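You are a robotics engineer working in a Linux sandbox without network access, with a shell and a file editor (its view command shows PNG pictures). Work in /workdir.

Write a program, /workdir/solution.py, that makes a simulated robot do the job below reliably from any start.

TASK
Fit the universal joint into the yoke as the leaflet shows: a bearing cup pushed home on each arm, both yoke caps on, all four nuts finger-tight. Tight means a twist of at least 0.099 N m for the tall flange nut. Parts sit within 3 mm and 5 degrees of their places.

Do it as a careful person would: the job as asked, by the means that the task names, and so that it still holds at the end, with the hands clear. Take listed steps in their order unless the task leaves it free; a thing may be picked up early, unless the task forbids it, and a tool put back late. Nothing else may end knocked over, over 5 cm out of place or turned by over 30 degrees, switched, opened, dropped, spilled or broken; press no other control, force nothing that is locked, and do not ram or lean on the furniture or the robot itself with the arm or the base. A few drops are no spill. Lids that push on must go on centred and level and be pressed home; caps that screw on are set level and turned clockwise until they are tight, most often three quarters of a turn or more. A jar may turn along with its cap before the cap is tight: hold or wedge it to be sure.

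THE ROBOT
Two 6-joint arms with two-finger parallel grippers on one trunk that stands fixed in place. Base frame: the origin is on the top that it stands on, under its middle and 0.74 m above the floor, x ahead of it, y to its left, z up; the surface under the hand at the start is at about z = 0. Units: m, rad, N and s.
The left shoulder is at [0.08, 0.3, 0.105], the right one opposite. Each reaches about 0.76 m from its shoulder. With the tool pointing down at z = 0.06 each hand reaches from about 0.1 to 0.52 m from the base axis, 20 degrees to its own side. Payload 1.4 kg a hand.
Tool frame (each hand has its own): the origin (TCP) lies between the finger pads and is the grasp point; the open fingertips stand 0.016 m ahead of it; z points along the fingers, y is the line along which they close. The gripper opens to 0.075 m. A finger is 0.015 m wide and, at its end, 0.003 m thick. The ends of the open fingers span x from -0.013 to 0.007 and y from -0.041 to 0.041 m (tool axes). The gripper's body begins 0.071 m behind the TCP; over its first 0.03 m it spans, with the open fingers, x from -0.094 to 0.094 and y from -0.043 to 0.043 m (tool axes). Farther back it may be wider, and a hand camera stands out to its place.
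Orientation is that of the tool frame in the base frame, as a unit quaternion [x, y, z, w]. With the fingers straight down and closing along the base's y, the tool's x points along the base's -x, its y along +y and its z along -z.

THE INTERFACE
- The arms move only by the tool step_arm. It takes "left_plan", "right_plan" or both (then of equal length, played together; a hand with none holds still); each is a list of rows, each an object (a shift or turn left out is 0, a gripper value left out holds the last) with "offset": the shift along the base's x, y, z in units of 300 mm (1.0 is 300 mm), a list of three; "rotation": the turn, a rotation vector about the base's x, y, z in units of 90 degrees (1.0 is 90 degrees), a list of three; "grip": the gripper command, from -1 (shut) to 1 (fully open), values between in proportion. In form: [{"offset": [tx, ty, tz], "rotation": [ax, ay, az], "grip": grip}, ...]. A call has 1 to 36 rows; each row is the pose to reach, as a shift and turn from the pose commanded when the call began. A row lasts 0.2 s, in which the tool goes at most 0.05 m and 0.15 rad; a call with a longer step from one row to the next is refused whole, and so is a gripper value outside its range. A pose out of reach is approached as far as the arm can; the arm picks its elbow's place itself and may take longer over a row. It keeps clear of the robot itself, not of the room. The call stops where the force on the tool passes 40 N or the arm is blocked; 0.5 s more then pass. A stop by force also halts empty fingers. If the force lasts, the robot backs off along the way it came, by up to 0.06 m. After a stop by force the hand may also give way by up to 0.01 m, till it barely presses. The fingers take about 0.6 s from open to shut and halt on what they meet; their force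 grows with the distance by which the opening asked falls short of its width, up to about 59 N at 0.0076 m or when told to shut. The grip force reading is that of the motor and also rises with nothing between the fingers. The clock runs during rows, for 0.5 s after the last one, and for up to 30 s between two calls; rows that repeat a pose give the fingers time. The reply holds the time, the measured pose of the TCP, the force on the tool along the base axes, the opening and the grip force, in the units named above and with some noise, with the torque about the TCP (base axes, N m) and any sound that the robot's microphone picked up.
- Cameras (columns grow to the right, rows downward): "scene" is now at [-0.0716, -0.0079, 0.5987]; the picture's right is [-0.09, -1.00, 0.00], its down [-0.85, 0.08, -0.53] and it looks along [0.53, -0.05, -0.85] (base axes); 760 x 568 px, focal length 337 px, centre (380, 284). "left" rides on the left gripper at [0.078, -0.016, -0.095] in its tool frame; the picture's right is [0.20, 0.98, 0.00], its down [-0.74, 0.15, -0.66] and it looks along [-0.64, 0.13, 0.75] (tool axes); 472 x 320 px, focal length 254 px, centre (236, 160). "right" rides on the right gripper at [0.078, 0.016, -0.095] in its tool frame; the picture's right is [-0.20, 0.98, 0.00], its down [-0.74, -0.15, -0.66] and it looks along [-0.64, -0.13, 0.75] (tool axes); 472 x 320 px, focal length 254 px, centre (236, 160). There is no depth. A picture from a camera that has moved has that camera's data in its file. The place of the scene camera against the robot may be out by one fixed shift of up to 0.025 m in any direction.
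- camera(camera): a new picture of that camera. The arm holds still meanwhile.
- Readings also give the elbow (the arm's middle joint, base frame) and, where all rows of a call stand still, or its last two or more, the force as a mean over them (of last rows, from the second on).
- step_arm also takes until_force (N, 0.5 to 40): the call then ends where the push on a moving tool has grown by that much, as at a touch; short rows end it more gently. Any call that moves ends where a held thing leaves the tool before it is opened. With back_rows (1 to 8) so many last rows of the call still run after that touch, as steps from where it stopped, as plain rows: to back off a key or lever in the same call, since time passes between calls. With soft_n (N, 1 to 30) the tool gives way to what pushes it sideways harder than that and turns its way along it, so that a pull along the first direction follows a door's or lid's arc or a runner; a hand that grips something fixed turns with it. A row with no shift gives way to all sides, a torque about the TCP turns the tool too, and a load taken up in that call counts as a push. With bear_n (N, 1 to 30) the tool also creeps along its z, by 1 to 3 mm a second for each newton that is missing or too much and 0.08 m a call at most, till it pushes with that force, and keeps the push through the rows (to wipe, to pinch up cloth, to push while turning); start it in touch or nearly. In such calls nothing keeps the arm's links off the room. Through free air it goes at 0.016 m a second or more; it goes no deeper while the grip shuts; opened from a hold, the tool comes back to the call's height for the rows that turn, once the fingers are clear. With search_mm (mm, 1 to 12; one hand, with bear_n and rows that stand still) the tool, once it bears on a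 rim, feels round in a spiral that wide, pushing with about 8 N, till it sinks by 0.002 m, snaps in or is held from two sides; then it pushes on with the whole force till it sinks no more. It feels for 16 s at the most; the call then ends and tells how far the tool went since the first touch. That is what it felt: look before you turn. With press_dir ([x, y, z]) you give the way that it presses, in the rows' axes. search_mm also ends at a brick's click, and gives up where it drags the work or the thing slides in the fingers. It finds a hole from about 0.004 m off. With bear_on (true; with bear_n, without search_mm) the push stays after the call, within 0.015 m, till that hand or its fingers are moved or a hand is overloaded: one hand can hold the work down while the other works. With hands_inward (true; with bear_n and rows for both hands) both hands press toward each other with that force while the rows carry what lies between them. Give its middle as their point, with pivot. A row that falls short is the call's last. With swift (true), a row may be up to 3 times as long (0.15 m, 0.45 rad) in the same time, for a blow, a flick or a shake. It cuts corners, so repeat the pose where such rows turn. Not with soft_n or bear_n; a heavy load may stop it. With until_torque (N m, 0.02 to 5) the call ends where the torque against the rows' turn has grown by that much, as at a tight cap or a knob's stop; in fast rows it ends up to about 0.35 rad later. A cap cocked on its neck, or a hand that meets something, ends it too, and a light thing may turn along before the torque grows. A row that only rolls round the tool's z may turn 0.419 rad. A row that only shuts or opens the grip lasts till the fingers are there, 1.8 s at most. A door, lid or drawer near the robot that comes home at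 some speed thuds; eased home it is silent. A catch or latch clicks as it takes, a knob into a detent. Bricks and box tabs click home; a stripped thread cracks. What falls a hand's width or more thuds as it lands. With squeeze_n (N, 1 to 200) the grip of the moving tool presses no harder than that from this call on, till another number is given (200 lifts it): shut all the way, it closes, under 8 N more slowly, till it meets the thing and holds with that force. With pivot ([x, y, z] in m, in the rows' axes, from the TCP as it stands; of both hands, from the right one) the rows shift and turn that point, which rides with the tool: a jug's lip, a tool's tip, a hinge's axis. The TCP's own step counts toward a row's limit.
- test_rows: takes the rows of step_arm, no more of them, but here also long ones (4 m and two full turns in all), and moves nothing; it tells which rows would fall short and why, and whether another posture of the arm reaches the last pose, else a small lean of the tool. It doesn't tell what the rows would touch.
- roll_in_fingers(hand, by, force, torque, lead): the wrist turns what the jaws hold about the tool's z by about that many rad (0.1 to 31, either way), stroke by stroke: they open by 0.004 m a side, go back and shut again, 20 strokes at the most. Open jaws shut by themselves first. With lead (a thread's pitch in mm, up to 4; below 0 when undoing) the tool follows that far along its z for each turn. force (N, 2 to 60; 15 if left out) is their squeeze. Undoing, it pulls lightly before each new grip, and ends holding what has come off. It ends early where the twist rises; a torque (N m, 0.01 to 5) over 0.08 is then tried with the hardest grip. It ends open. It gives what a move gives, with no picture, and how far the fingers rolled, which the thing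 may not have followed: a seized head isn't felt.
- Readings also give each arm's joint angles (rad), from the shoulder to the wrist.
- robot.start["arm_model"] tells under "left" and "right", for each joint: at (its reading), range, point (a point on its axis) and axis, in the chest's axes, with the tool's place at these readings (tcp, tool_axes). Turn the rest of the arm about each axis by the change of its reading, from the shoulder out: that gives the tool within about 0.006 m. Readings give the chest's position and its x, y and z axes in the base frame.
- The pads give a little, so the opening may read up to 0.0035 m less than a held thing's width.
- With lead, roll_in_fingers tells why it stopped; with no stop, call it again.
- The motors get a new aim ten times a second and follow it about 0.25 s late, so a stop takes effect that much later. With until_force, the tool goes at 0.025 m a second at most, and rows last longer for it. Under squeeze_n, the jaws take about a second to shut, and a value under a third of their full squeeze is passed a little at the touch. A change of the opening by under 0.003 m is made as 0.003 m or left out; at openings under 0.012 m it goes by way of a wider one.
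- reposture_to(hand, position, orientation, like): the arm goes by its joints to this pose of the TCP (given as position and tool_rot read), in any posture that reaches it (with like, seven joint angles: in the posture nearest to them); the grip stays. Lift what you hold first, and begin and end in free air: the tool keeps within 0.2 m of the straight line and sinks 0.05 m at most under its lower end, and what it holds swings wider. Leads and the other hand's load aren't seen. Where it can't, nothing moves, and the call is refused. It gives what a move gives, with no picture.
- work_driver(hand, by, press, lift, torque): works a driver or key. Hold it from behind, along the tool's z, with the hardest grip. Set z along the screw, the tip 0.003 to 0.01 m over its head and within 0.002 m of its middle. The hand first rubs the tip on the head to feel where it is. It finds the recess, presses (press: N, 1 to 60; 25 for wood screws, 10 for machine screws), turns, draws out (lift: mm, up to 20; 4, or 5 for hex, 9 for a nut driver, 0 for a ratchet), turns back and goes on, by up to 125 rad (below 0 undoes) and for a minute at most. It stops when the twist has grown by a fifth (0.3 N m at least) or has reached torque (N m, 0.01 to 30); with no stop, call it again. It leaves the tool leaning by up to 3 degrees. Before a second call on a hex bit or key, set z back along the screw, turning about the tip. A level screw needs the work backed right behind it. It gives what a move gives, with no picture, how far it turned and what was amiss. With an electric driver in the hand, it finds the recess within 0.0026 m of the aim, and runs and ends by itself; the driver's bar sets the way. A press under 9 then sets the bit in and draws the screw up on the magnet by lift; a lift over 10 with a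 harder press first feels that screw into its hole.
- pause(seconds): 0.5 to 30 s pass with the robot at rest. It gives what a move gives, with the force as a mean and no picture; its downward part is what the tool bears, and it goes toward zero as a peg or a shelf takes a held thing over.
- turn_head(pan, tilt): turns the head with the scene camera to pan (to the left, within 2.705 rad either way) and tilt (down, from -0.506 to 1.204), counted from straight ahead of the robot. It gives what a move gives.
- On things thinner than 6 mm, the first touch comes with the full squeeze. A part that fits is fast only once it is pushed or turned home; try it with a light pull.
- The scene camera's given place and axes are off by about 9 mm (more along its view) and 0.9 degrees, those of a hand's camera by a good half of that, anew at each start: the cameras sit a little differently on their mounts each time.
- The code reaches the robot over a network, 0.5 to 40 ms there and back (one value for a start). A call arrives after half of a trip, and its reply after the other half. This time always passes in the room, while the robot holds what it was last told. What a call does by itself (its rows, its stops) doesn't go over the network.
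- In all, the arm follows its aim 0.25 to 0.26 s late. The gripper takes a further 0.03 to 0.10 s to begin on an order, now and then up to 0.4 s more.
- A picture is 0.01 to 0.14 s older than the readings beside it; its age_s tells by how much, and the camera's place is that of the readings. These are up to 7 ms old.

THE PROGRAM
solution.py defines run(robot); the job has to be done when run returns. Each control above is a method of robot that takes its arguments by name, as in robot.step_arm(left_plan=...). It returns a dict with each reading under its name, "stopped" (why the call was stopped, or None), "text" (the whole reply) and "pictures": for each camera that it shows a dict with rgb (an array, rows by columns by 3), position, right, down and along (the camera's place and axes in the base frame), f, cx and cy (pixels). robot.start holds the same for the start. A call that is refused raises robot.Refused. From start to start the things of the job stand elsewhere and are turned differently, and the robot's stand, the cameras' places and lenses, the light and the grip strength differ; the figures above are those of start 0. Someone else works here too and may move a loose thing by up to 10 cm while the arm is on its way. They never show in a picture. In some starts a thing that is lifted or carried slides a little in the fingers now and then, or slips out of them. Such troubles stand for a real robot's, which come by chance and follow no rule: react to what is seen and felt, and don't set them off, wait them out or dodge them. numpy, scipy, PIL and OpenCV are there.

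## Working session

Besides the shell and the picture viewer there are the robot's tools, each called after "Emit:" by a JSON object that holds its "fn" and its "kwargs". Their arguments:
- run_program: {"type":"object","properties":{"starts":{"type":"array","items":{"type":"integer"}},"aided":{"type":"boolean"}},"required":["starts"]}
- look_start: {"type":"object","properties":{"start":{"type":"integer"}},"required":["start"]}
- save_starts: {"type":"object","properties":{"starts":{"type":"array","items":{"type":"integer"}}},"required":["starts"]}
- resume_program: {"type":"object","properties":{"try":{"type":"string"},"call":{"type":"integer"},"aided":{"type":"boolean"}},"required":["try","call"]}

Start 0 reads:
t: 0.0
left_position: [0.3079, 0.297, 0.2951]
left_tool_rot: [-0.001, 0.969, -0.004, 0.249]
left_ft_force: [-0.3, 0.1, -0.2]
left_torque: [-0.01, 0.02, 0.0]
left_grip_width: 0.075
left_gripper_force: 0.1
left_joint angles: [0.007, -0.166, 0.0, 1.283, 1.522, 1.567, 0.01]
left_elbow: [0.0369, 0.2999, 0.365]
right_position: [0.3986, -0.2971, 0.131]
right_tool_rot: [0.003, 1.0, 0.003, 0.002]
right_ft_force: [-0.1, -0.3, 0.3]
right_torque: [0.01, 0.0, -0.02]
right_grip_width: 0.075
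right_gripper_force: 0.1
right_joint angles: [0.005, 0.433, 0.0, 1.271, 1.433, 1.566, 0.01]
right_elbow: [0.191, -0.2989, 0.345]
chest position: [0.0001, -0.0001, 0.1052]
chest axes: [[1.0, 0.0, 0.0], [0.0, 1.0, 0.0], [0.0, 0.0, 1.0]]
head pan, tilt: [-0.089, 1.014]
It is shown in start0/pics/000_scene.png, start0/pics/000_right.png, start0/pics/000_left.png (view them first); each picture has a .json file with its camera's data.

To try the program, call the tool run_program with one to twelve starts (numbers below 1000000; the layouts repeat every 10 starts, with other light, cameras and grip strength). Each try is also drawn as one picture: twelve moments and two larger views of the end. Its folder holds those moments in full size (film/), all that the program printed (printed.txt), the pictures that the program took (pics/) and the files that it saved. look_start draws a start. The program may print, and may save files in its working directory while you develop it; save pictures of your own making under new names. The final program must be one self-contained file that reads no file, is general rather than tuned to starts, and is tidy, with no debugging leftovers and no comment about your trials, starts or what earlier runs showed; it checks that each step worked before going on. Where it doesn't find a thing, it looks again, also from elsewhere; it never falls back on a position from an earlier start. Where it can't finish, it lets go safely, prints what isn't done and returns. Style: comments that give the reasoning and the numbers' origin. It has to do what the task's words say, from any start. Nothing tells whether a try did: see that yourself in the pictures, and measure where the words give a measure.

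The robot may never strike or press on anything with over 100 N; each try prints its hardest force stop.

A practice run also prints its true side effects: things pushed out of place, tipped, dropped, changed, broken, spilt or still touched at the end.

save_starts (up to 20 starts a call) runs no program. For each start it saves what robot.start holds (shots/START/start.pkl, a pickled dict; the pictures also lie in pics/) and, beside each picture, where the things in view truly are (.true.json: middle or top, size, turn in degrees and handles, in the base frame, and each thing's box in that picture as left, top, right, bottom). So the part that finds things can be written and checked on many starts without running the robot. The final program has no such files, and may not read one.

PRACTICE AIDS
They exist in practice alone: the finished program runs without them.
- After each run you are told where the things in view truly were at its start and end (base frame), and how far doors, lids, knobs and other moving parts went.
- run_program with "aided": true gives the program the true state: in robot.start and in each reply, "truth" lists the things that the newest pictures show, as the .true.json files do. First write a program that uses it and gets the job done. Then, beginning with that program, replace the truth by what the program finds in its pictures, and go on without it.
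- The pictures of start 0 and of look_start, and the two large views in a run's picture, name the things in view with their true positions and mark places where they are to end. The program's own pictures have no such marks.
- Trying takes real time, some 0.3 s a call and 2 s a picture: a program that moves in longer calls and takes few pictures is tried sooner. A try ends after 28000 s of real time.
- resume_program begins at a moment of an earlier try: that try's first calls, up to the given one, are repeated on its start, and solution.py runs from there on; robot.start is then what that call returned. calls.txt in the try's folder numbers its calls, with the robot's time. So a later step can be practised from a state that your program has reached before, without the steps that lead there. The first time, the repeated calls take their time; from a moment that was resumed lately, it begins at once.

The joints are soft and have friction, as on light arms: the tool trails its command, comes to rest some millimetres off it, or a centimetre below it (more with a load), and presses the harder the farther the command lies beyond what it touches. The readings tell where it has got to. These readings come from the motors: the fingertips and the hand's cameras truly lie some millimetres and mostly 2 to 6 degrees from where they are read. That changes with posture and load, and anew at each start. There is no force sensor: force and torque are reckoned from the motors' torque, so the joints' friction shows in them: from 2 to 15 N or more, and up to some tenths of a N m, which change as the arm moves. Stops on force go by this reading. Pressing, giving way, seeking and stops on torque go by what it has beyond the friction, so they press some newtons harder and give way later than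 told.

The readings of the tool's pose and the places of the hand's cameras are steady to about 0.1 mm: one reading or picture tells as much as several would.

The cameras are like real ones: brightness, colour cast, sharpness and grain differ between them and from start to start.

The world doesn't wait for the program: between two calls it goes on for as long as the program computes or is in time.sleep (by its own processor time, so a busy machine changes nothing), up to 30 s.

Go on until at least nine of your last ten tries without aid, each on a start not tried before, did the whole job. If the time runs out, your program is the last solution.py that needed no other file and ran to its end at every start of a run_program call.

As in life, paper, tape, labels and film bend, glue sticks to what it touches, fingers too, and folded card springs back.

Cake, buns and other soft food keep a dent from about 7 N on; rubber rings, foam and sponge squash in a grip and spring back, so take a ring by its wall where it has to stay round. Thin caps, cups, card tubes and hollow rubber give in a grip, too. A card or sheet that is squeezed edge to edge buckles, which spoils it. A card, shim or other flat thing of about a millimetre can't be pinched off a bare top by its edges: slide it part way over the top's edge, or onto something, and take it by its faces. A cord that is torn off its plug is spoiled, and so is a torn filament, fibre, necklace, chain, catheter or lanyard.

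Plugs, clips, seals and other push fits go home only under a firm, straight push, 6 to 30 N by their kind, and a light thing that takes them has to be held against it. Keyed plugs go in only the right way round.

```bash
cd /workdir; ls -laR . | head -50; cat start0/pics/*.json; nproc; free -g; python3 --version; pip list 2>/dev/null | head -60
```

```text
.:
total 16
drwxr-xr-x  4 agent agent 4096 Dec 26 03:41 .
drwxr-xr-x 22 root  root  4096 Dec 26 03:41 ..
drwxr-xr-x  2 agent agent 4096 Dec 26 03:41 pics
drwxr-xr-x  3 agent agent 4096 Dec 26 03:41 start0

./pics:
total 8
drwxr-xr-x 2 agent agent 4096 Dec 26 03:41 .
drwxr-xr-x 4 agent agent 4096 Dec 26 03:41 ..

./start0:
total 12
drwxr-xr-x 3 agent agent 4096 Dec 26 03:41 .
drwxr-xr-x 4 agent agent 4096 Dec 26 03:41 ..
drwxr-xr-x 2 agent agent 4096 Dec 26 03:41 pics

./start0/pics:
total 1088
drwxr-xr-x 2 agent agent   4096 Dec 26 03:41 .
drwxr-xr-x 3 agent agent   4096 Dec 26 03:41 ..
-rw-r--r-- 1 agent agent    198 Jan  1  1970 000_left.json
-rw-r--r-- 1 agent agent 183699 Jan  1  1970 000_left.png
-rw-r--r-- 1 agent agent    199 Jan  1  1970 000_right.json
-rw-r--r-- 1 agent agent 214545 Jan  1  1970 000_right.png
-rw-r--r-- 1 agent agent    200 Jan  1  1970 000_scene.json
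-rw-r--r-- 1 agent agent 688478 Jan  1  1970 000_scene.png
{"position": [0.194, 0.2807, 0.3411], "right": [-0.1793, 0.9782, -0.1049], "down": [0.3292, 0.1601, 0.9306], "along": [0.9271, 0.1323, -0.3507], "f": 254.3, "cx": 236.0, "cy": 160.0, "age_s": 0.039}{"position": [0.3205, -0.2824, 0.2261], "right": [0.2071, 0.9783, 0.0072], "down": [0.7348, -0.1605, 0.659], "along": [0.6459, -0.1311, -0.7522], "f": 254.3, "cx": 236.0, "cy": 160.0, "age_s": 0.018}{"position": [-0.0716, -0.0079, 0.5987], "right": [-0.0896, -0.996, 0.0], "down": [-0.8454, 0.0761, -0.5287], "along": [0.5266, -0.0474, -0.8488], "f": 337.3, "cx": 380.0, "cy": 284.0, "age_s": 0.023}2
               total        used        free      shared  buff/cache   available
Mem:               3           0           3           0           0           3
Swap:              0           0           0
Python 3.13.15
```

View /workdir/start0/pics/000_scene.png

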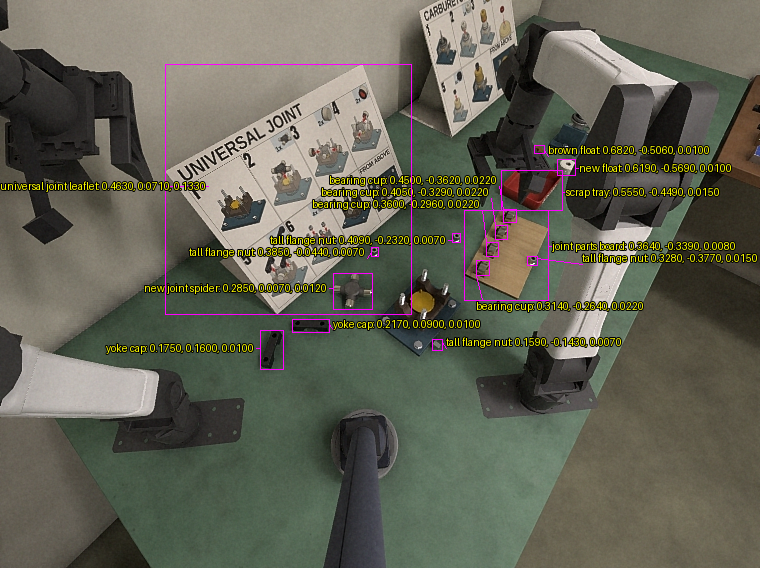

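View /workdir/start0/pics/000_right.png

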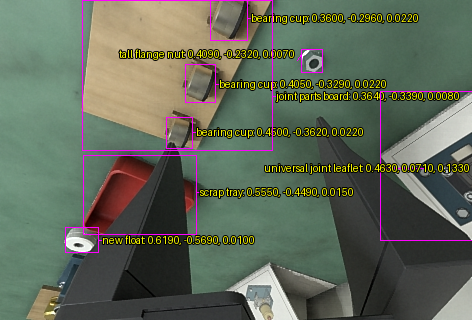

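View /workdir/start0/pics/000_left.png

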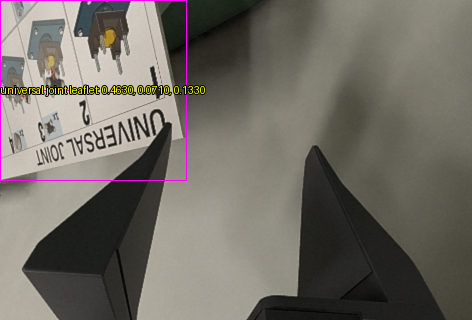

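Emit:
{"fn": "save_starts", "kwargs": {"starts": [0,1,2,3,4,5,6,7,8,9,10,11,12,13,14,15,16,17,18,19]}}

```text
shots/0: start.pkl, pics/000_scene.true.json, pics/000_right.true.json, pics/000_left.true.json
shots/1: start.pkl, pics/000_scene.true.json, pics/000_right.true.json, pics/000_left.true.json
shots/2: start.pkl, pics/000_scene.true.json, pics/000_right.true.json, pics/000_left.true.json
shots/3: start.pkl, pics/000_scene.true.json, pics/000_right.true.json, pics/000_left.true.json
shots/4: start.pkl, pics/000_scene.true.json, pics/000_right.true.json, pics/000_left.true.json
shots/5: start.pkl, pics/000_scene.true.json, pics/000_right.true.json, pics/000_left.true.json
shots/6: start.pkl, pics/000_scene.true.json, pics/000_right.true.json, pics/000_left.true.json
shots/7: start.pkl, pics/000_scene.true.json, pics/000_right.true.json, pics/000_left.true.json
shots/8: start.pkl, pics/000_scene.true.json, pics/000_right.true.json, pics/000_left.true.json
shots/9: start.pkl, pics/000_scene.true.json, pics/000_right.true.json, pics/000_left.true.json
shots/10: start.pkl, pics/000_scene.true.json, pics/000_right.true.json, pics/000_left.true.json
shots/11: start.pkl, pics/000_scene.true.json, pics/000_right.true.json, pics/000_left.true.json
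shots/12: start.pkl, pics/000_scene.true.json, pics/000_right.true.json, pics/000_left.true.json
shots/13: start.pkl, pics/000_scene.true.json, pics/000_right.true.json, pics/000_left.true.json
shots/14: start.pkl, pics/000_scene.true.json, pics/000_right.true.json, pics/000_left.true.json
shots/15: start.pkl, pics/000_scene.true.json, pics/000_right.true.json, pics/000_left.true.json
shots/16: start.pkl, pics/000_scene.true.json, pics/000_right.true.json, pics/000_left.true.json
shots/17: start.pkl, pics/000_scene.true.json, pics/000_right.true.json, pics/000_left.true.json
shots/18: start.pkl, pics/000_scene.true.json, pics/000_right.true.json, pics/000_left.true.json
shots/19: start.pkl, pics/000_scene.true.json, pics/000_right.true.json, pics/000_left.true.json
```

Emit:
{"fn": "look_start", "kwargs": {"start": 1}}

```text
t: 0.0
left_position: [0.2998, 0.2413, 0.1324]
left_tool_rot: [0.003, 1.0, -0.004, 0.0]
left_ft_force: [-0.1, 0.9, 0.8]
left_torque: [0.02, -0.09, -0.01]
left_grip_width: 0.075
left_gripper_force: 0.0
left_joint angles: [0.201, 0.065, 0.0, 1.73, 1.344, 1.562, 0.194]
left_elbow: [0.0962, 0.293, 0.368]
right_position: [0.397, -0.2975, 0.1313]
right_tool_rot: [0.002, 1.0, 0.004, -0.002]
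right_ft_force: [-1.4, -0.2, 0.1]
right_torque: [0.01, 0.05, -0.02]
right_grip_width: 0.075
right_gripper_force: 0.0
right_joint angles: [0.003, 0.435, 0.0, 1.271, 1.44, 1.564, 0.007]
right_elbow: [0.1908, -0.2988, 0.345]
chest position: [-0.0001, -0.0, 0.105]
chest axes: [[1.0, 0.0, 0.0], [0.0, 1.0, 0.0], [0.0, 0.0, 1.0]]
head pan, tilt: [-0.463, 1.08]
pictures: runs/002_start1/pics/000_scene.png, runs/002_start1/pics/000_right.png, runs/002_start1/pics/000_left.png
```

View /workdir/runs/002_start1/pics/000_scene.png

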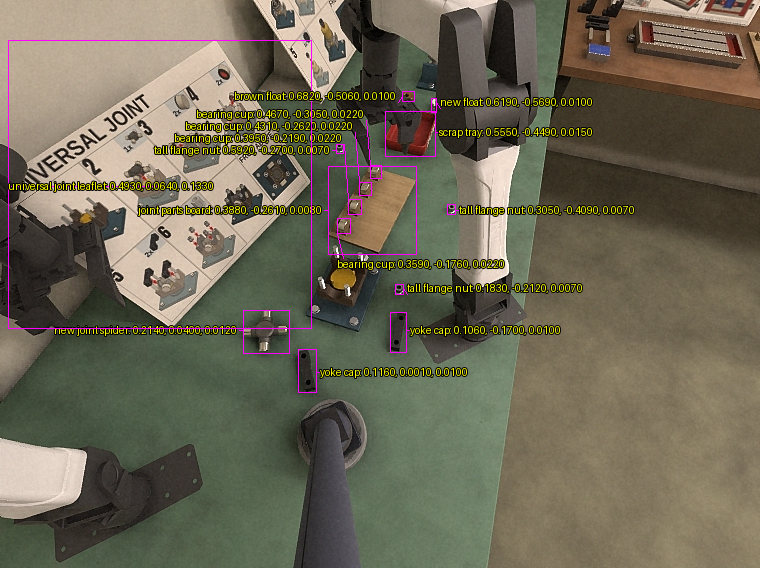

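```bash
cd /workdir; mkdir -p tools v; cat > tools/crop.py <<'E'
import sys
from PIL import Image
f,out=sys.argv[1:3]; x0,y0,x1,y1=map(int,sys.argv[3:7]); s=float(sys.argv[7])
im=Image.open(f).convert('RGB').crop((x0,y0,x1,y1)); im=im.resize((int(im.width*s),int(im.height*s)),Image.BICUBIC); im.save(out)
E
python3 - <<'E'
import pickle,json
from PIL import Image
for i in range(20):
    s=pickle.load(open(f'shots/{i}/start.pkl','rb'))
    t=json.load(open(f'shots/{i}/pics/000_scene.true.json'))
    if i<12:
      print('== start',i,'L',s['left_position'],'R',s['right_position'],s['head pan, tilt'],s['pictures']['scene']['position'],s['pictures']['scene']['f'],s['pictures']['right']['f'], s['chest position'])
      for x in t['things']:
        if 'float' in x['name']: continue
        print('   ',x['name'],x['centre'],x['yaw'],x['tilt'], x['size'] if x['name'] not in('bearing cup','tall flange nut','yoke cap') else '')
im=Image.fromarray(pickle.load(open('shots/0/start.pkl','rb'))['pictures']['scene']['rgb']); im.save('v/s0.png')
E
python3 tools/crop.py v/s0.png v/a.png 150 50 570 380 3
```

```text
== start 0 L [0.3079, 0.297, 0.2951] R [0.3986, -0.2971, 0.131] [-0.089, 1.014] [-0.0716 -0.0079  0.5987] 337.3 254.3 [0.0001, -0.0001, 0.1052]
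    new joint spider [0.285, 0.007, 0.012] 167.0 0 [0.077, 0.077, 0.024]
    bearing cup [0.314, -0.264, 0.022] -36.0 90 
    bearing cup [0.36, -0.296, 0.022] -36.0 90 
    bearing cup [0.405, -0.329, 0.022] -36.0 90 
    bearing cup [0.45, -0.362, 0.022] -36.0 90 
    yoke cap [0.217, 0.09, 0.01] -96.0 0 
    yoke cap [0.175, 0.16, 0.01] 166.0 0 
    tall flange nut [0.385, -0.044, 0.007] 90.0 0 
    tall flange nut [0.409, -0.232, 0.007] 94.0 0 
    tall flange nut [0.159, -0.143, 0.007] 134.0 90 
    tall flange nut [0.328, -0.377, 0.015] 149.0 0 
    joint parts board [0.364, -0.339, 0.008] -36.0 0 [0.216, 0.116, 0.015]
    scrap tray [0.555, -0.449, 0.015] -45.0 0 [0.13, 0.1, 0.03]
    universal joint leaflet [0.463, 0.071, 0.133] -46.0 0 [0.42, 0.193, 0.265]
== start 1 L [0.2998, 0.2413, 0.1324] R [0.397, -0.2975, 0.1313] [-0.463, 1.08] [-0.0864 -0.0367  0.5931] 348.9 254.3 [-0.0001, -0.0, 0.105]
    new joint spider [0.214, 0.04, 0.012] 157.0 0 [0.077, 0.077, 0.024]
    bearing cup [0.359, -0.176, 0.022] -50.0 90 
    bearing cup [0.395, -0.219, 0.022] -50.0 90 
    bearing cup [0.431, -0.262, 0.022] -50.0 90 
    bearing cup [0.467, -0.305, 0.022] -50.0 90 
    yoke cap [0.116, 0.001, 0.01] -12.0 0 
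    yoke cap [0.106, -0.17, 0.01] -39.0 0 
    tall flange nut [0.183, -0.212, 0.007] 79.0 0 
    tall flange nut [0.305, -0.409, 0.007] -99.0 0 
    tall flange nut [0.592, -0.27, 0.007] -17.0 0 
    joint parts board [0.388, -0.261, 0.008] -50.0 0 [0.216, 0.116, 0.015]
    scrap tray [0.555, -0.449, 0.015] -45.0 0 [0.13, 0.1, 0.03]
    universal joint leaflet [0.493, 0.064, 0.133] -58.0 0 [0.42, 0.193, 0.265]
== start 2 L [0.3976, 0.2974, 0.1328] R [0.3985, -0.2978, 0.131] [-0.291, 1.154] [-0.0885 -0.0214  0.5874] 388.1 254.3 [0.0, -0.0001, 0.1051]
    new joint spider [0.154, 0.006, 0.012] -22.0 0 [0.077, 0.077, 0.024]
    bearing cup [0.225, -0.27, 0.022] -94.0 90 
    bearing cup [0.221, -0.326, 0.022] -94.0 90 
    bearing cup [0.217, -0.382, 0.022] -94.0 90 
    yoke cap [0.359, 0.048, 0.01] 4.0 0 
    yoke cap [0.148, 0.163, 0.01] -8.0 0 
    tall flange nut [0.327, -0.086, 0.017] 103.0 0 
    tall flange nut [0.28, -0.38, 0.007] 33.0 0 
    tall flange nut [0.363, -0.105, 0.007] -75.0 0 
    tall flange nut [0.259, -0.197, 0.007] -156.0 0 
    joint parts board [0.187, -0.352, 0.008] -94.0 0 [0.216, 0.116, 0.015]
    universal joint leaflet [0.571, -0.068, 0.133] -98.0 0 [0.42, 0.193, 0.265]
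    scrap tray [0.275, -0.56, 0.015] -90.0 0 [0.13, 0.1, 0.03]
== start 3 L [0.3001, 0.2417, 0.2949] R [0.3993, -0.2975, 0.1309] [-0.492, 1.093] [-0.0886 -0.0384  0.5921] 295.2 254.3 [0.0001, 0.0001, 0.105]
    new joint spider [0.191, -0.35, 0.012] 131.0 0 [0.077, 0.077, 0.024]
    bearing cup [0.369, -0.311, 0.022] -46.0 90 
    bearing cup [0.408, -0.351, 0.022] -46.0 90 
    bearing cup [0.447, -0.391, 0.022] -46.0 90 
    bearing cup [0.486, -0.431, 0.022] -46.0 90 
    yoke cap [0.312, -0.079, 0.01] -154.0 0 
    yoke cap [0.034, 0.156, 0.01] -102.0 0 
    tall flange nut [0.308, -0.444, 0.007] -7.0 0 
    tall flange nut [0.216, -0.048, 0.007] -128.0 0 
    tall flange nut [0.397, -0.172, 0.007] 83.0 0 
    tall flange nut [0.546, -0.309, 0.007] -164.0 0 
    joint parts board [0.405, -0.394, 0.008] -46.0 0 [0.216, 0.116, 0.015]
    scrap tray [0.555, -0.52, 0.015] -45.0 0 [0.13, 0.1, 0.03]
    universal joint leaflet [0.484, 0.036, 0.133] -39.0 0 [0.42, 0.193, 0.265]
== start 4 L [0.3991, 0.2973, 0.1169] R [0.3985, -0.2972, 0.131] [-0.25, 1.194] [-0.092  -0.0174  0.5844] 369.8 254.3 [-0.0, -0.0, 0.1051]
    new joint spider [0.175, 0.176, 0.012] -137.0 0 [0.077, 0.077, 0.024]
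    bearing cup [0.263, -0.201, 0.022] -90.0 90 
    bearing cup [0.263, -0.257, 0.022] -90.0 90 
    bearing cup [0.263, -0.313, 0.022] -90.0 90 
    bearing cup [0.262, -0.369, 0.022] -90.0 90 
    yoke cap [0.222, 0.08, 0.01] 173.0 0 
    yoke cap [0.413, 0.262, 0.01] -24.0 0 
    tall flange nut [0.142, -0.447, 0.007] -141.0 0 
    tall flange nut [0.365, -0.203, 0.007] 70.0 0 
    tall flange nut [0.389, -0.002, 0.007] 126.0 0 
    tall flange nut [0.161, -0.052, 0.007] 172.0 0 
    joint parts board [0.231, -0.285, 0.008] -90.0 0 [0.216, 0.116, 0.015]
    universal joint leaflet [0.535, -0.06, 0.133] -90.0 0 [0.42, 0.193, 0.265]
    scrap tray [0.275, -0.51, 0.015] -90.0 0 [0.13, 0.1, 0.03]
== start 5 L [0.3962, 0.297, 0.1314] R [0.3997, -0.2978, 0.1307] [0.045, 1.031] [-0.073   0.0039  0.5971] 323.0 254.3 [0.0, -0.0, 0.105]
    new joint spider [0.314, 0.206, 0.012] -77.0 0 [0.077, 0.077, 0.024]
    bearing cup [0.296, -0.2, 0.022] -83.0 90 
    bearing cup [0.302, -0.255, 0.022] -83.0 90 
    bearing cup [0.309, -0.311, 0.022] -83.0 90 
    bearing cup [0.315, -0.367, 0.022] -83.0 90 
    yoke cap [0.165, 0.318, 0.01] 175.0 0 
    yoke cap [0.436, -0.045, 0.01] -133.0 0 
    tall flange nut [0.262, -0.219, 0.015] -145.0 0 
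    tall flange nut [0.16, -0.241, 0.007] 174.0 0 
    tall flange nut [0.175, -0.097, 0.007] 58.0 0 
    tall flange nut [0.372, -0.138, 0.007] 176.0 0 
    joint parts board [0.274, -0.287, 0.008] -83.0 0 [0.216, 0.116, 0.015]
    scrap tray [0.275, -0.51, 0.015] -90.0 0 [0.13, 0.1, 0.03]
    universal joint leaflet [0.614, 0.04, 0.133] -94.0 0 [0.42, 0.193, 0.265]
== start 6 L [0.3973, 0.2972, 0.1325] R [0.1584, -0.5393, 0.1312] [-0.637, 1.173] [-0.1016 -0.0432  0.586 ] 352.3 254.3 [-0.0, 0.0001, 0.105]
    new joint spider [0.347, -0.018, 0.012] 107.0 0 [0.077, 0.077, 0.024]
    bearing cup [0.297, -0.362, 0.022] -88.0 90 
    bearing cup [0.299, -0.418, 0.022] -88.0 90 
    bearing cup [0.3, -0.474, 0.022] -88.0 90 
    bearing cup [0.302, -0.53, 0.022] -88.0 90 
    yoke cap [0.107, -0.103, 0.01] -131.0 0 
    yoke cap [0.072, 0.119, 0.01] -108.0 0 
    tall flange nut [-0.037, -0.474, 0.007] -43.0 0 
    tall flange nut [0.315, -0.289, 0.007] -118.0 0 
    tall flange nut [0.355, -0.232, 0.007] -160.0 0 
    tall flange nut [0.263, -0.353, 0.015] 134.0 0 
    scrap tray [0.225, -0.66, 0.015] -90.0 0 [0.13, 0.1, 0.03]
    joint parts board [0.267, -0.447, 0.008] -88.0 0 [0.216, 0.116, 0.015]
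== start 7 L [0.3983, 0.2975, 0.1318] R [0.3989, -0.2972, 0.131] [-0.073, 1.072] [-0.0771 -0.006   0.5938] 364.7 254.3 [0.0, -0.0002, 0.1049]
    new joint spider [0.194, 0.236, 0.012] -70.0 0 [0.077, 0.077, 0.024]
    bearing cup [0.224, -0.232, 0.022] -95.0 90 
    bearing cup [0.219, -0.288, 0.022] -95.0 90 
    bearing cup [0.215, -0.344, 0.022] -95.0 90 
    yoke cap [0.34, 0.368, 0.01] 77.0 0 
    yoke cap [0.427, 0.235, 0.01] -127.0 0 
    tall flange nut [0.303, -0.163, 0.007] -79.0 0 
    tall flange nut [0.096, 0.001, 0.007] -111.0 0 
    tall flange nut [0.281, -0.237, 0.007] 125.0 0 
    tall flange nut [0.158, -0.233, 0.015] 87.0 0 
    universal joint leaflet [0.58, -0.128, 0.133] -99.0 0 [0.42, 0.193, 0.265]
    joint parts board [0.185, -0.314, 0.008] -95.0 0 [0.216, 0.116, 0.015]
    scrap tray [0.275, -0.51, 0.015] -90.0 0 [0.13, 0.1, 0.03]
== start 8 L [0.3969, 0.2972, 0.1325] R [0.3998, -0.2975, 0.1307] [-0.131, 1.007] [-0.0714 -0.0117  0.5993] 364.6 254.3 [-0.0001, 0.0001, 0.105]
    new joint spider [0.407, -0.025, 0.012] 99.0 0 [0.077, 0.077, 0.024]
    bearing cup [0.316, -0.234, 0.022] -90.0 90 
    bearing cup [0.315, -0.29, 0.022] -90.0 90 
    bearing cup [0.315, -0.346, 0.022] -90.0 90 
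    bearing cup [0.314, -0.402, 0.022] -90.0 90 
    yoke cap [0.418, 0.123, 0.01] -116.0 0 
    yoke cap [0.398, 0.244, 0.01] 141.0 0 
    tall flange nut [0.129, -0.229, 0.007] 18.0 0 
    tall flange nut [0.114, -0.043, 0.007] 134.0 0 
    tall flange nut [0.411, -0.178, 0.007] 34.0 0 
    tall flange nut [0.183, -0.073, 0.007] -54.0 0 
    joint parts board [0.283, -0.319, 0.008] -90.0 0 [0.216, 0.116, 0.015]
    scrap tray [0.275, -0.51, 0.015] -90.0 0 [0.13, 0.1, 0.03]
    universal joint leaflet [0.618, -0.109, 0.133] -97.0 0 [0.42, 0.193, 0.265]
== start 9 L [0.3983, 0.2976, 0.1329] R [0.3976, -0.2976, 0.1319] [-0.394, 0.997] [-0.0766 -0.0347  0.6003] 360.5 254.3 [0.0001, 0.0, 0.105]
    new joint spider [0.357, -0.038, 0.012] 80.0 0 [0.077, 0.077, 0.024]
    bearing cup [0.305, -0.289, 0.022] -86.0 90 
    bearing cup [0.309, -0.345, 0.022] -86.0 90 
    bearing cup [0.314, -0.401, 0.022] -86.0 90 
    yoke cap [0.409, 0.051, 0.01] 40.0 0 
    yoke cap [0.182, 0.176, 0.01] 135.0 0 
    tall flange nut [0.199, -0.201, 0.007] -51.0 0 
    tall flange nut [0.132, -0.164, 0.007] 67.0 0 
    tall flange nut [0.352, -0.221, 0.007] -88.0 0 
    joint parts board [0.28, -0.376, 0.008] -86.0 0 [0.216, 0.116, 0.015]
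    universal joint leaflet [0.589, -0.161, 0.133] -83.0 0 [0.42, 0.193, 0.265]
    scrap tray [0.275, -0.61, 0.015] -90.0 0 [0.13, 0.1, 0.03]
== start 10 L [0.3078, 0.2973, 0.295] R [0.3986, -0.2971, 0.131] [-0.098, 1.028] [-0.073  -0.0085  0.5975] 388.6 254.3 [-0.0001, -0.0001, 0.105]
    new joint spider [0.285, 0.007, 0.012] 167.0 0 [0.077, 0.077, 0.024]
    bearing cup [0.314, -0.264, 0.022] -36.0 90 
    bearing cup [0.36, -0.296, 0.022] -36.0 90 
    bearing cup [0.405, -0.329, 0.022] -36.0 90 
    bearing cup [0.45, -0.362, 0.022] -36.0 90 
    yoke cap [0.217, 0.09, 0.01] -96.0 0 
    yoke cap [0.175, 0.16, 0.01] 166.0 0 
    tall flange nut [0.385, -0.044, 0.007] 90.0 0 
    tall flange nut [0.409, -0.232, 0.007] 94.0 0 
    tall flange nut [0.159, -0.143, 0.007] 134.0 90 
    tall flange nut [0.328, -0.377, 0.015] 149.0 0 
    joint parts board [0.364, -0.339, 0.008] -36.0 0 [0.216, 0.116, 0.015]
    scrap tray [0.555, -0.449, 0.015] -45.0 0 [0.13, 0.1, 0.03]
    universal joint leaflet [0.463, 0.071, 0.133] -46.0 0 [0.42, 0.193, 0.265]
== start 11 L [0.2999, 0.2412, 0.1324] R [0.3971, -0.2975, 0.1313] [-0.457, 1.037] [-0.0824 -0.0382  0.5967] 384.2 254.3 [0.0, 0.0001, 0.105]
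    new joint spider [0.214, 0.04, 0.012] 157.0 0 [0.077, 0.077, 0.024]
    bearing cup [0.359, -0.176, 0.022] -50.0 90 
    bearing cup [0.395, -0.219, 0.022] -50.0 90 
    bearing cup [0.431, -0.262, 0.022] -50.0 90 
    bearing cup [0.467, -0.305, 0.022] -50.0 90 
    yoke cap [0.116, 0.001, 0.01] -12.0 0 
    yoke cap [0.106, -0.17, 0.01] -39.0 0 
    tall flange nut [0.183, -0.212, 0.007] 79.0 0 
    tall flange nut [0.305, -0.409, 0.007] -99.0 0 
    tall flange nut [0.592, -0.27, 0.007] -17.0 0 
    tall flange nut [0.275, -0.183, 0.007] 37.0 93 
    joint parts board [0.388, -0.261, 0.008] -50.0 0 [0.216, 0.116, 0.015]
    scrap tray [0.555, -0.449, 0.015] -45.0 0 [0.13, 0.1, 0.03]
    universal joint leaflet [0.493, 0.064, 0.133] -58.0 0 [0.42, 0.193, 0.265]
```

View /workdir/v/a.png

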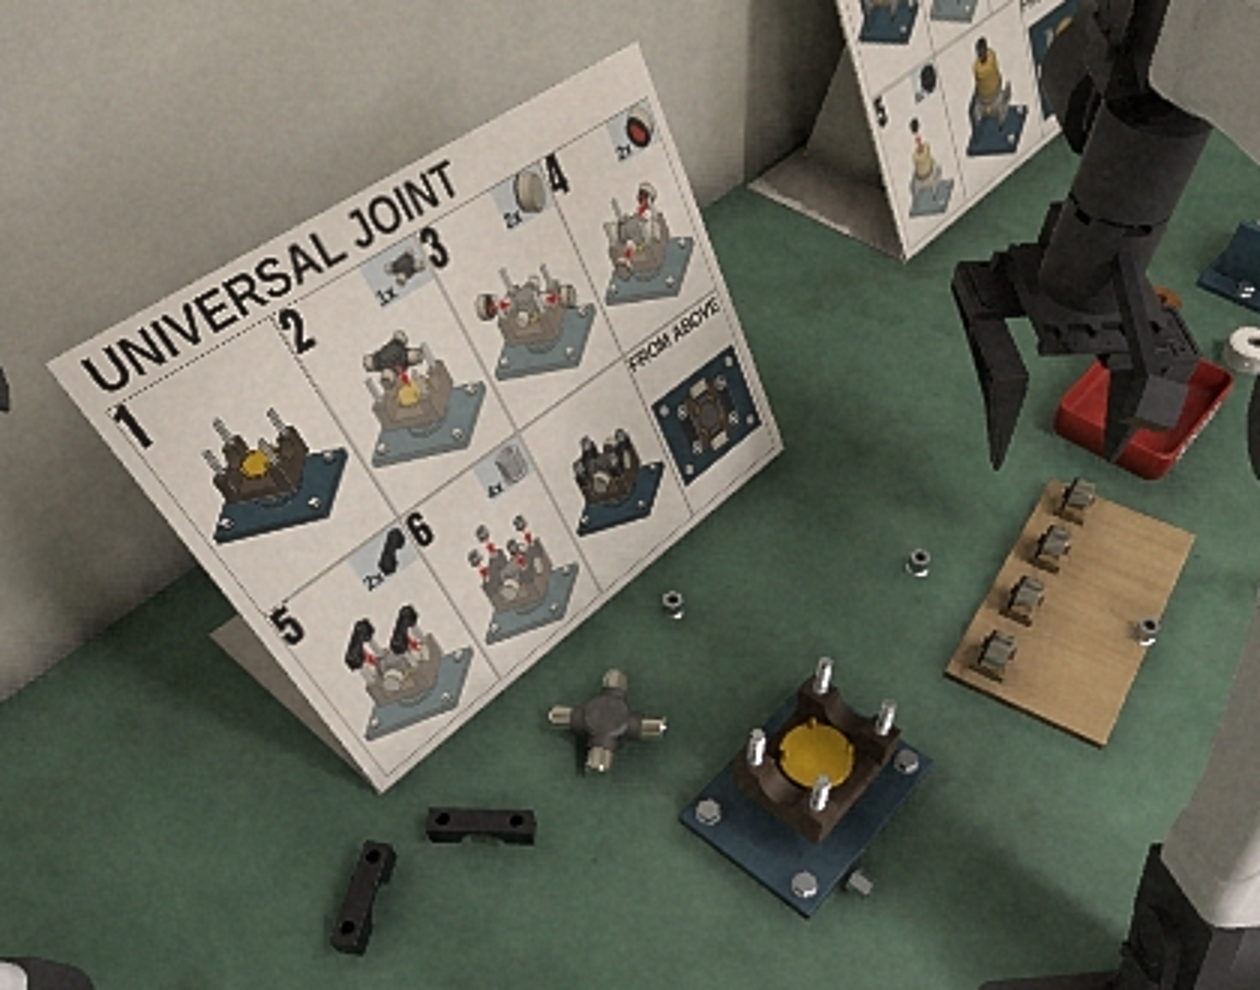

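```bash
cd /workdir; python3 - <<'E'
import pickle
from PIL import Image
for g in range(3):
    W=Image.new('RGB',(1520,1136))
    for k in range(4):
        i=g*4+k
        im=Image.fromarray(pickle.load(open(f'shots/{i}/start.pkl','rb'))['pictures']['scene']['rgb'])
        W.paste(im,((k%2)*760,(k//2)*568))
    W.save(f'v/g{g}.png')
E
grep -ho '"name": "[^"]*"' shots/*/pics/*.true.json | sort | uniq -c
```

```text
    222 "name": "bearing cup"
     54 "name": "brown float"
     60 "name": "joint parts board"
     51 "name": "new float"
     60 "name": "new joint spider"
     60 "name": "scrap tray"
    228 "name": "tall flange nut"
     54 "name": "universal joint leaflet"
    120 "name": "yoke cap"
```

View /workdir/v/g0.png

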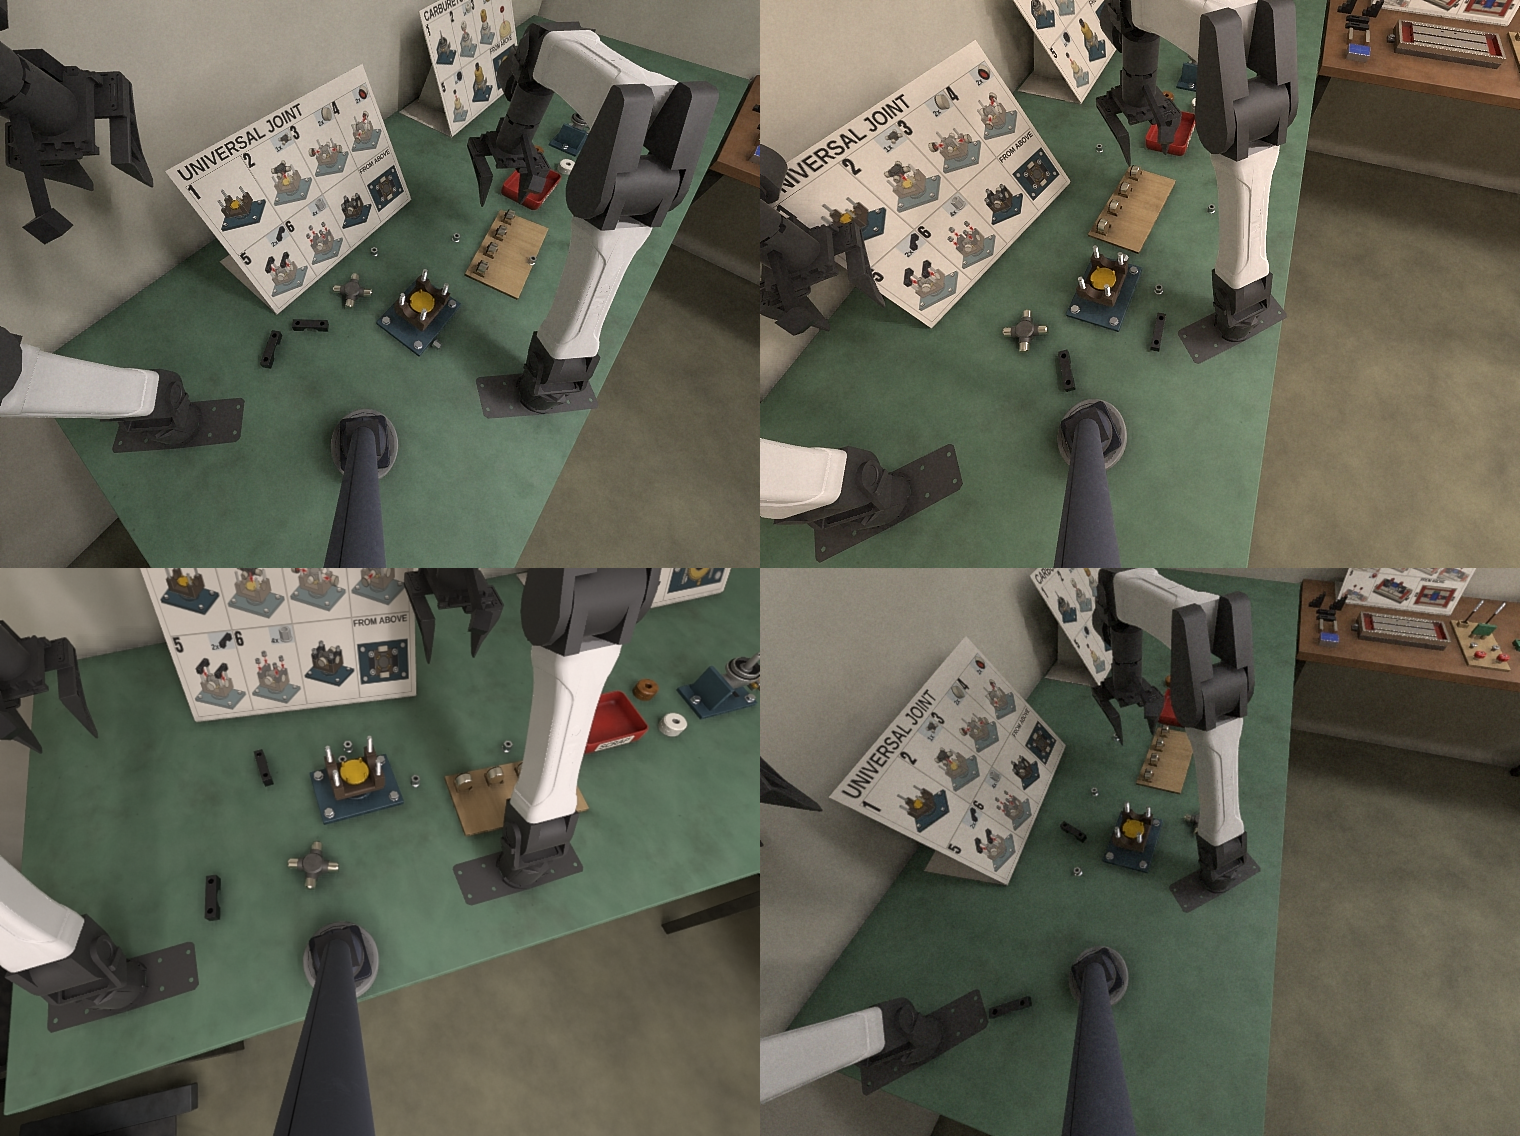

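View /workdir/v/g1.png

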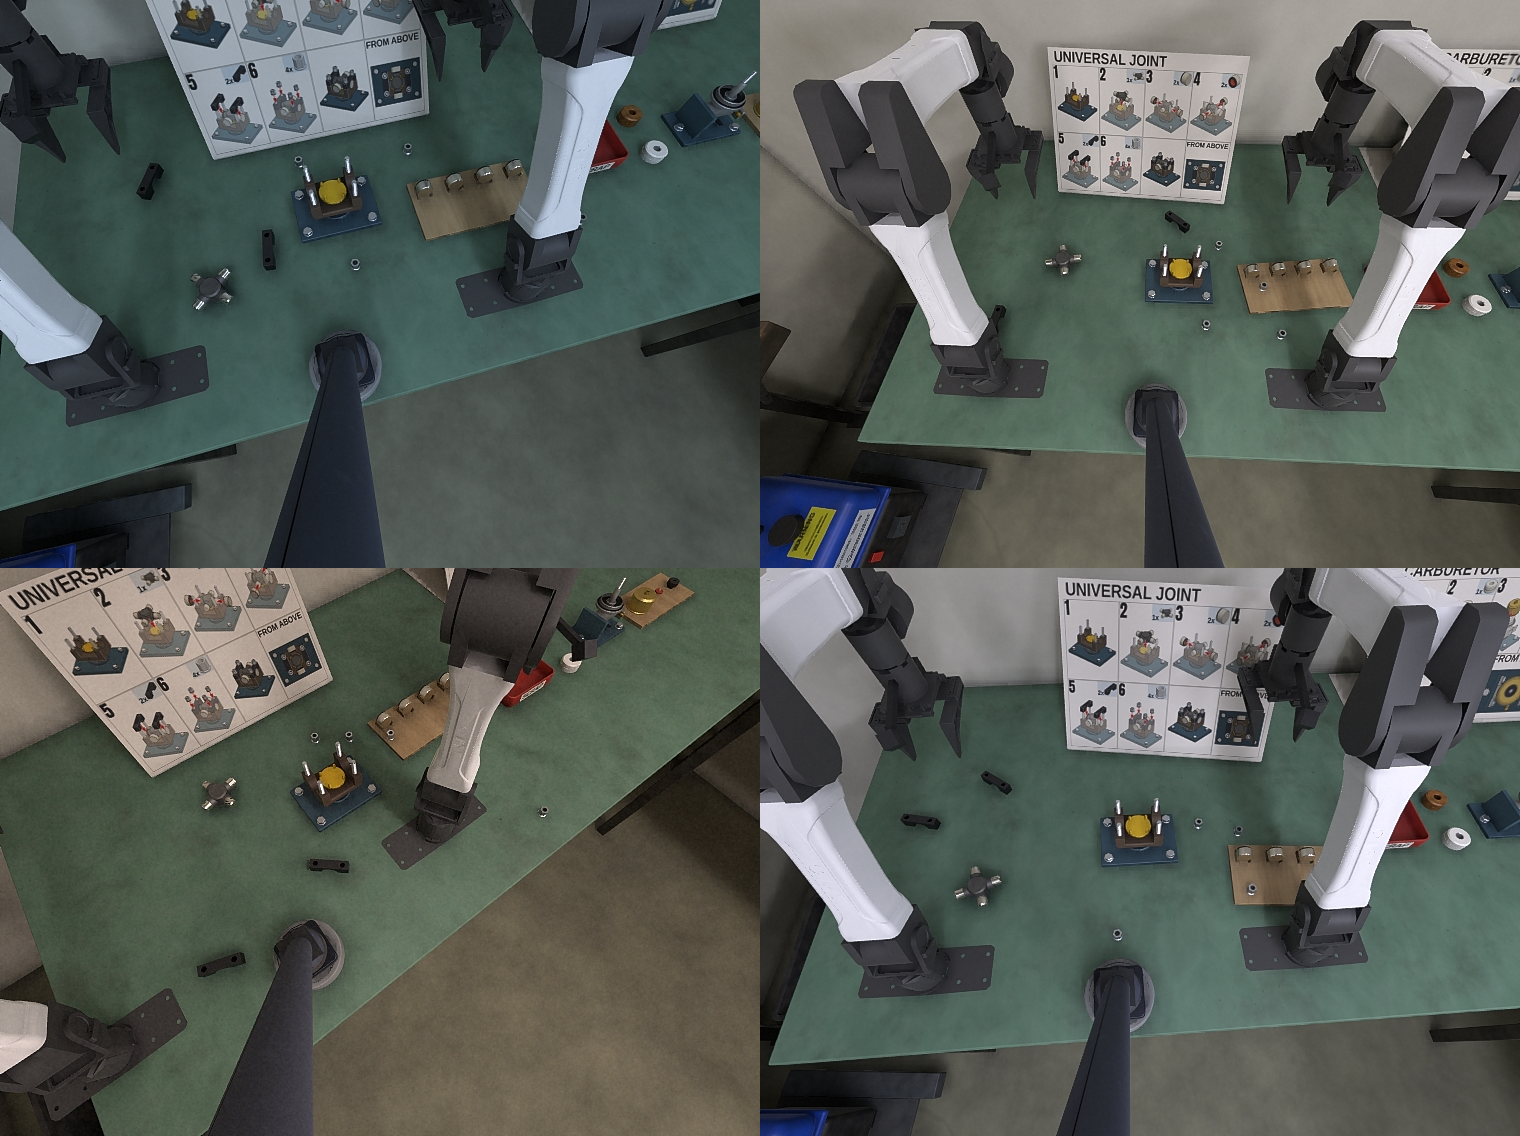

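View /workdir/v/g2.png

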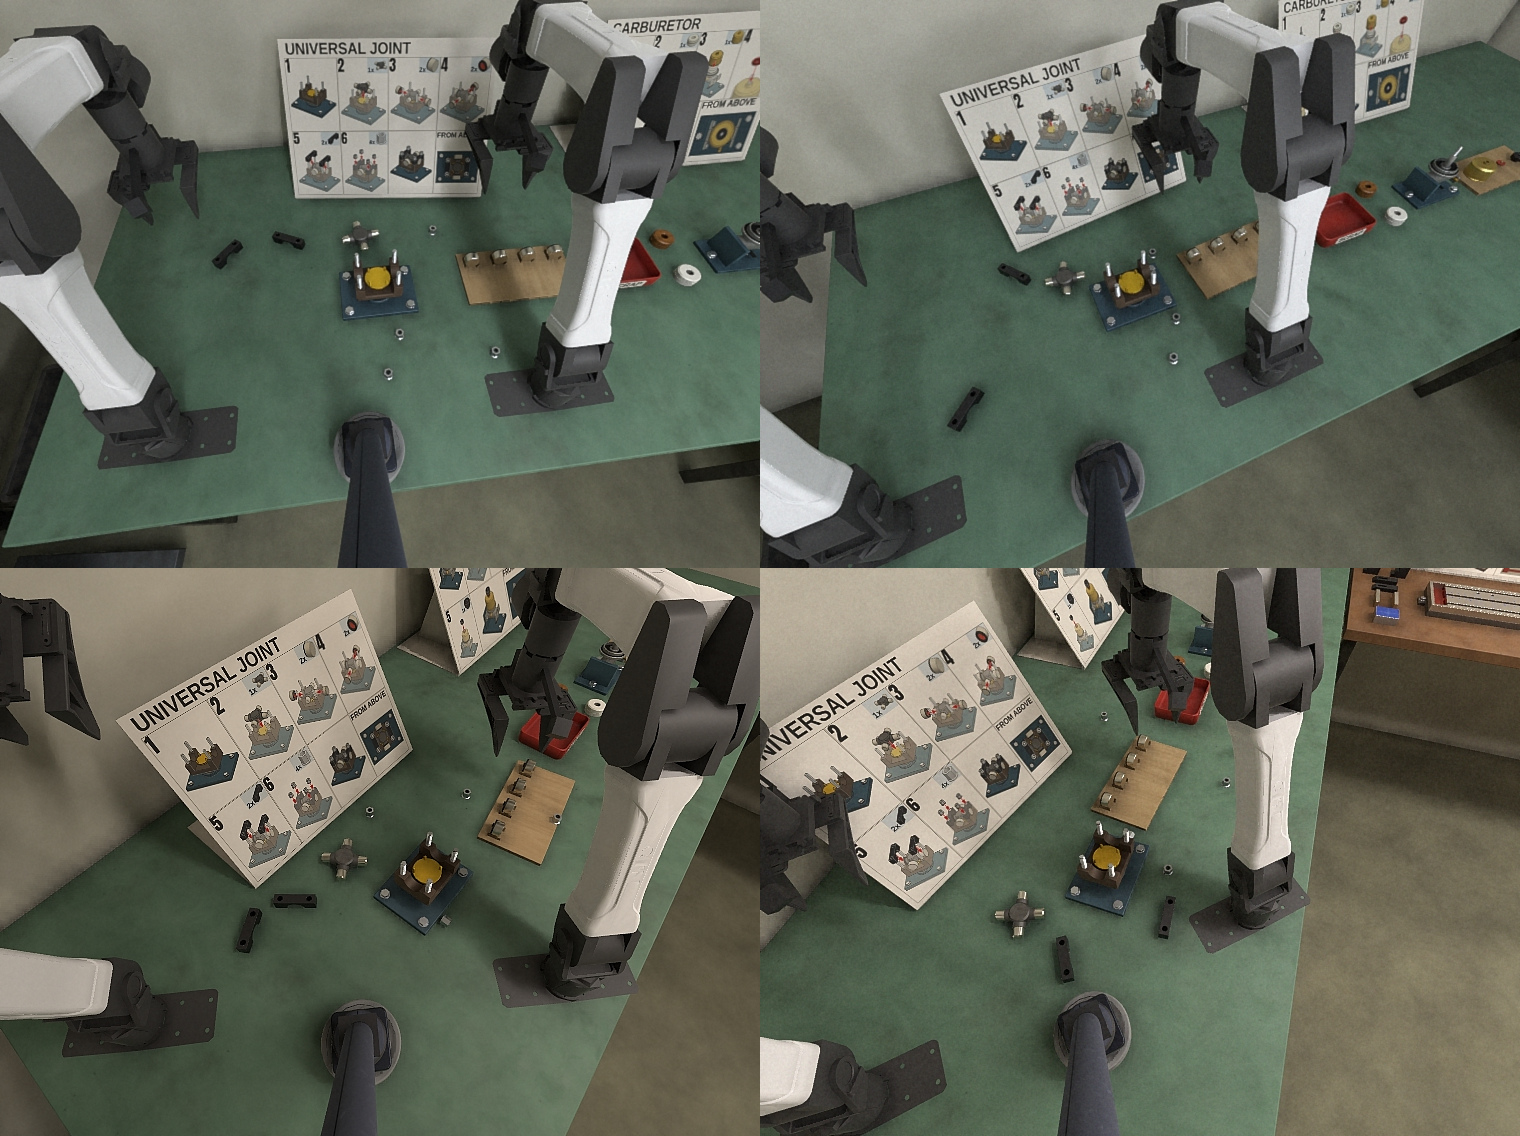

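```bash
cd /workdir; cat > solution.py <<'E'
import numpy as np, time, pickle
from scipy.spatial.transform import Rotation as Rot
def run(robot):
    s=robot.start
    print([k for k in s.keys()])
    print([k for k in dir(robot) if not k.startswith('__')])
    r=robot.step_arm(right_plan=[{"offset":[0,0,0.1]},{"offset":[0,0,0.2]}])
    print(r['text']); print(r.keys(), r['pictures'].keys())
    print(r.get('truth'))
    r=robot.camera(camera='right')
    print(r['text']); print(r.keys(), r['pictures'].keys())
    r=robot.pause(seconds=1)
    print(r['text']); print(r.keys(), r['pictures'].keys())
    r=robot.test_rows(right_plan=[{"offset":[-0.5,0.8,0]}])
    print(r)
    r=robot.turn_head(pan=-0.3,tilt=1.0)
    print(r['text']); print(r.keys(), r['pictures'].keys())
    r=robot.reposture_to(hand='right',position=[0.3,-0.05,0.12],orientation=[0,1,0,0])
    print(r['text']); print(r.keys(), r['pictures'].keys())
    r=robot.camera(camera='right')
    r=robot.camera(camera='scene')
E
```

```text
(no output)
```

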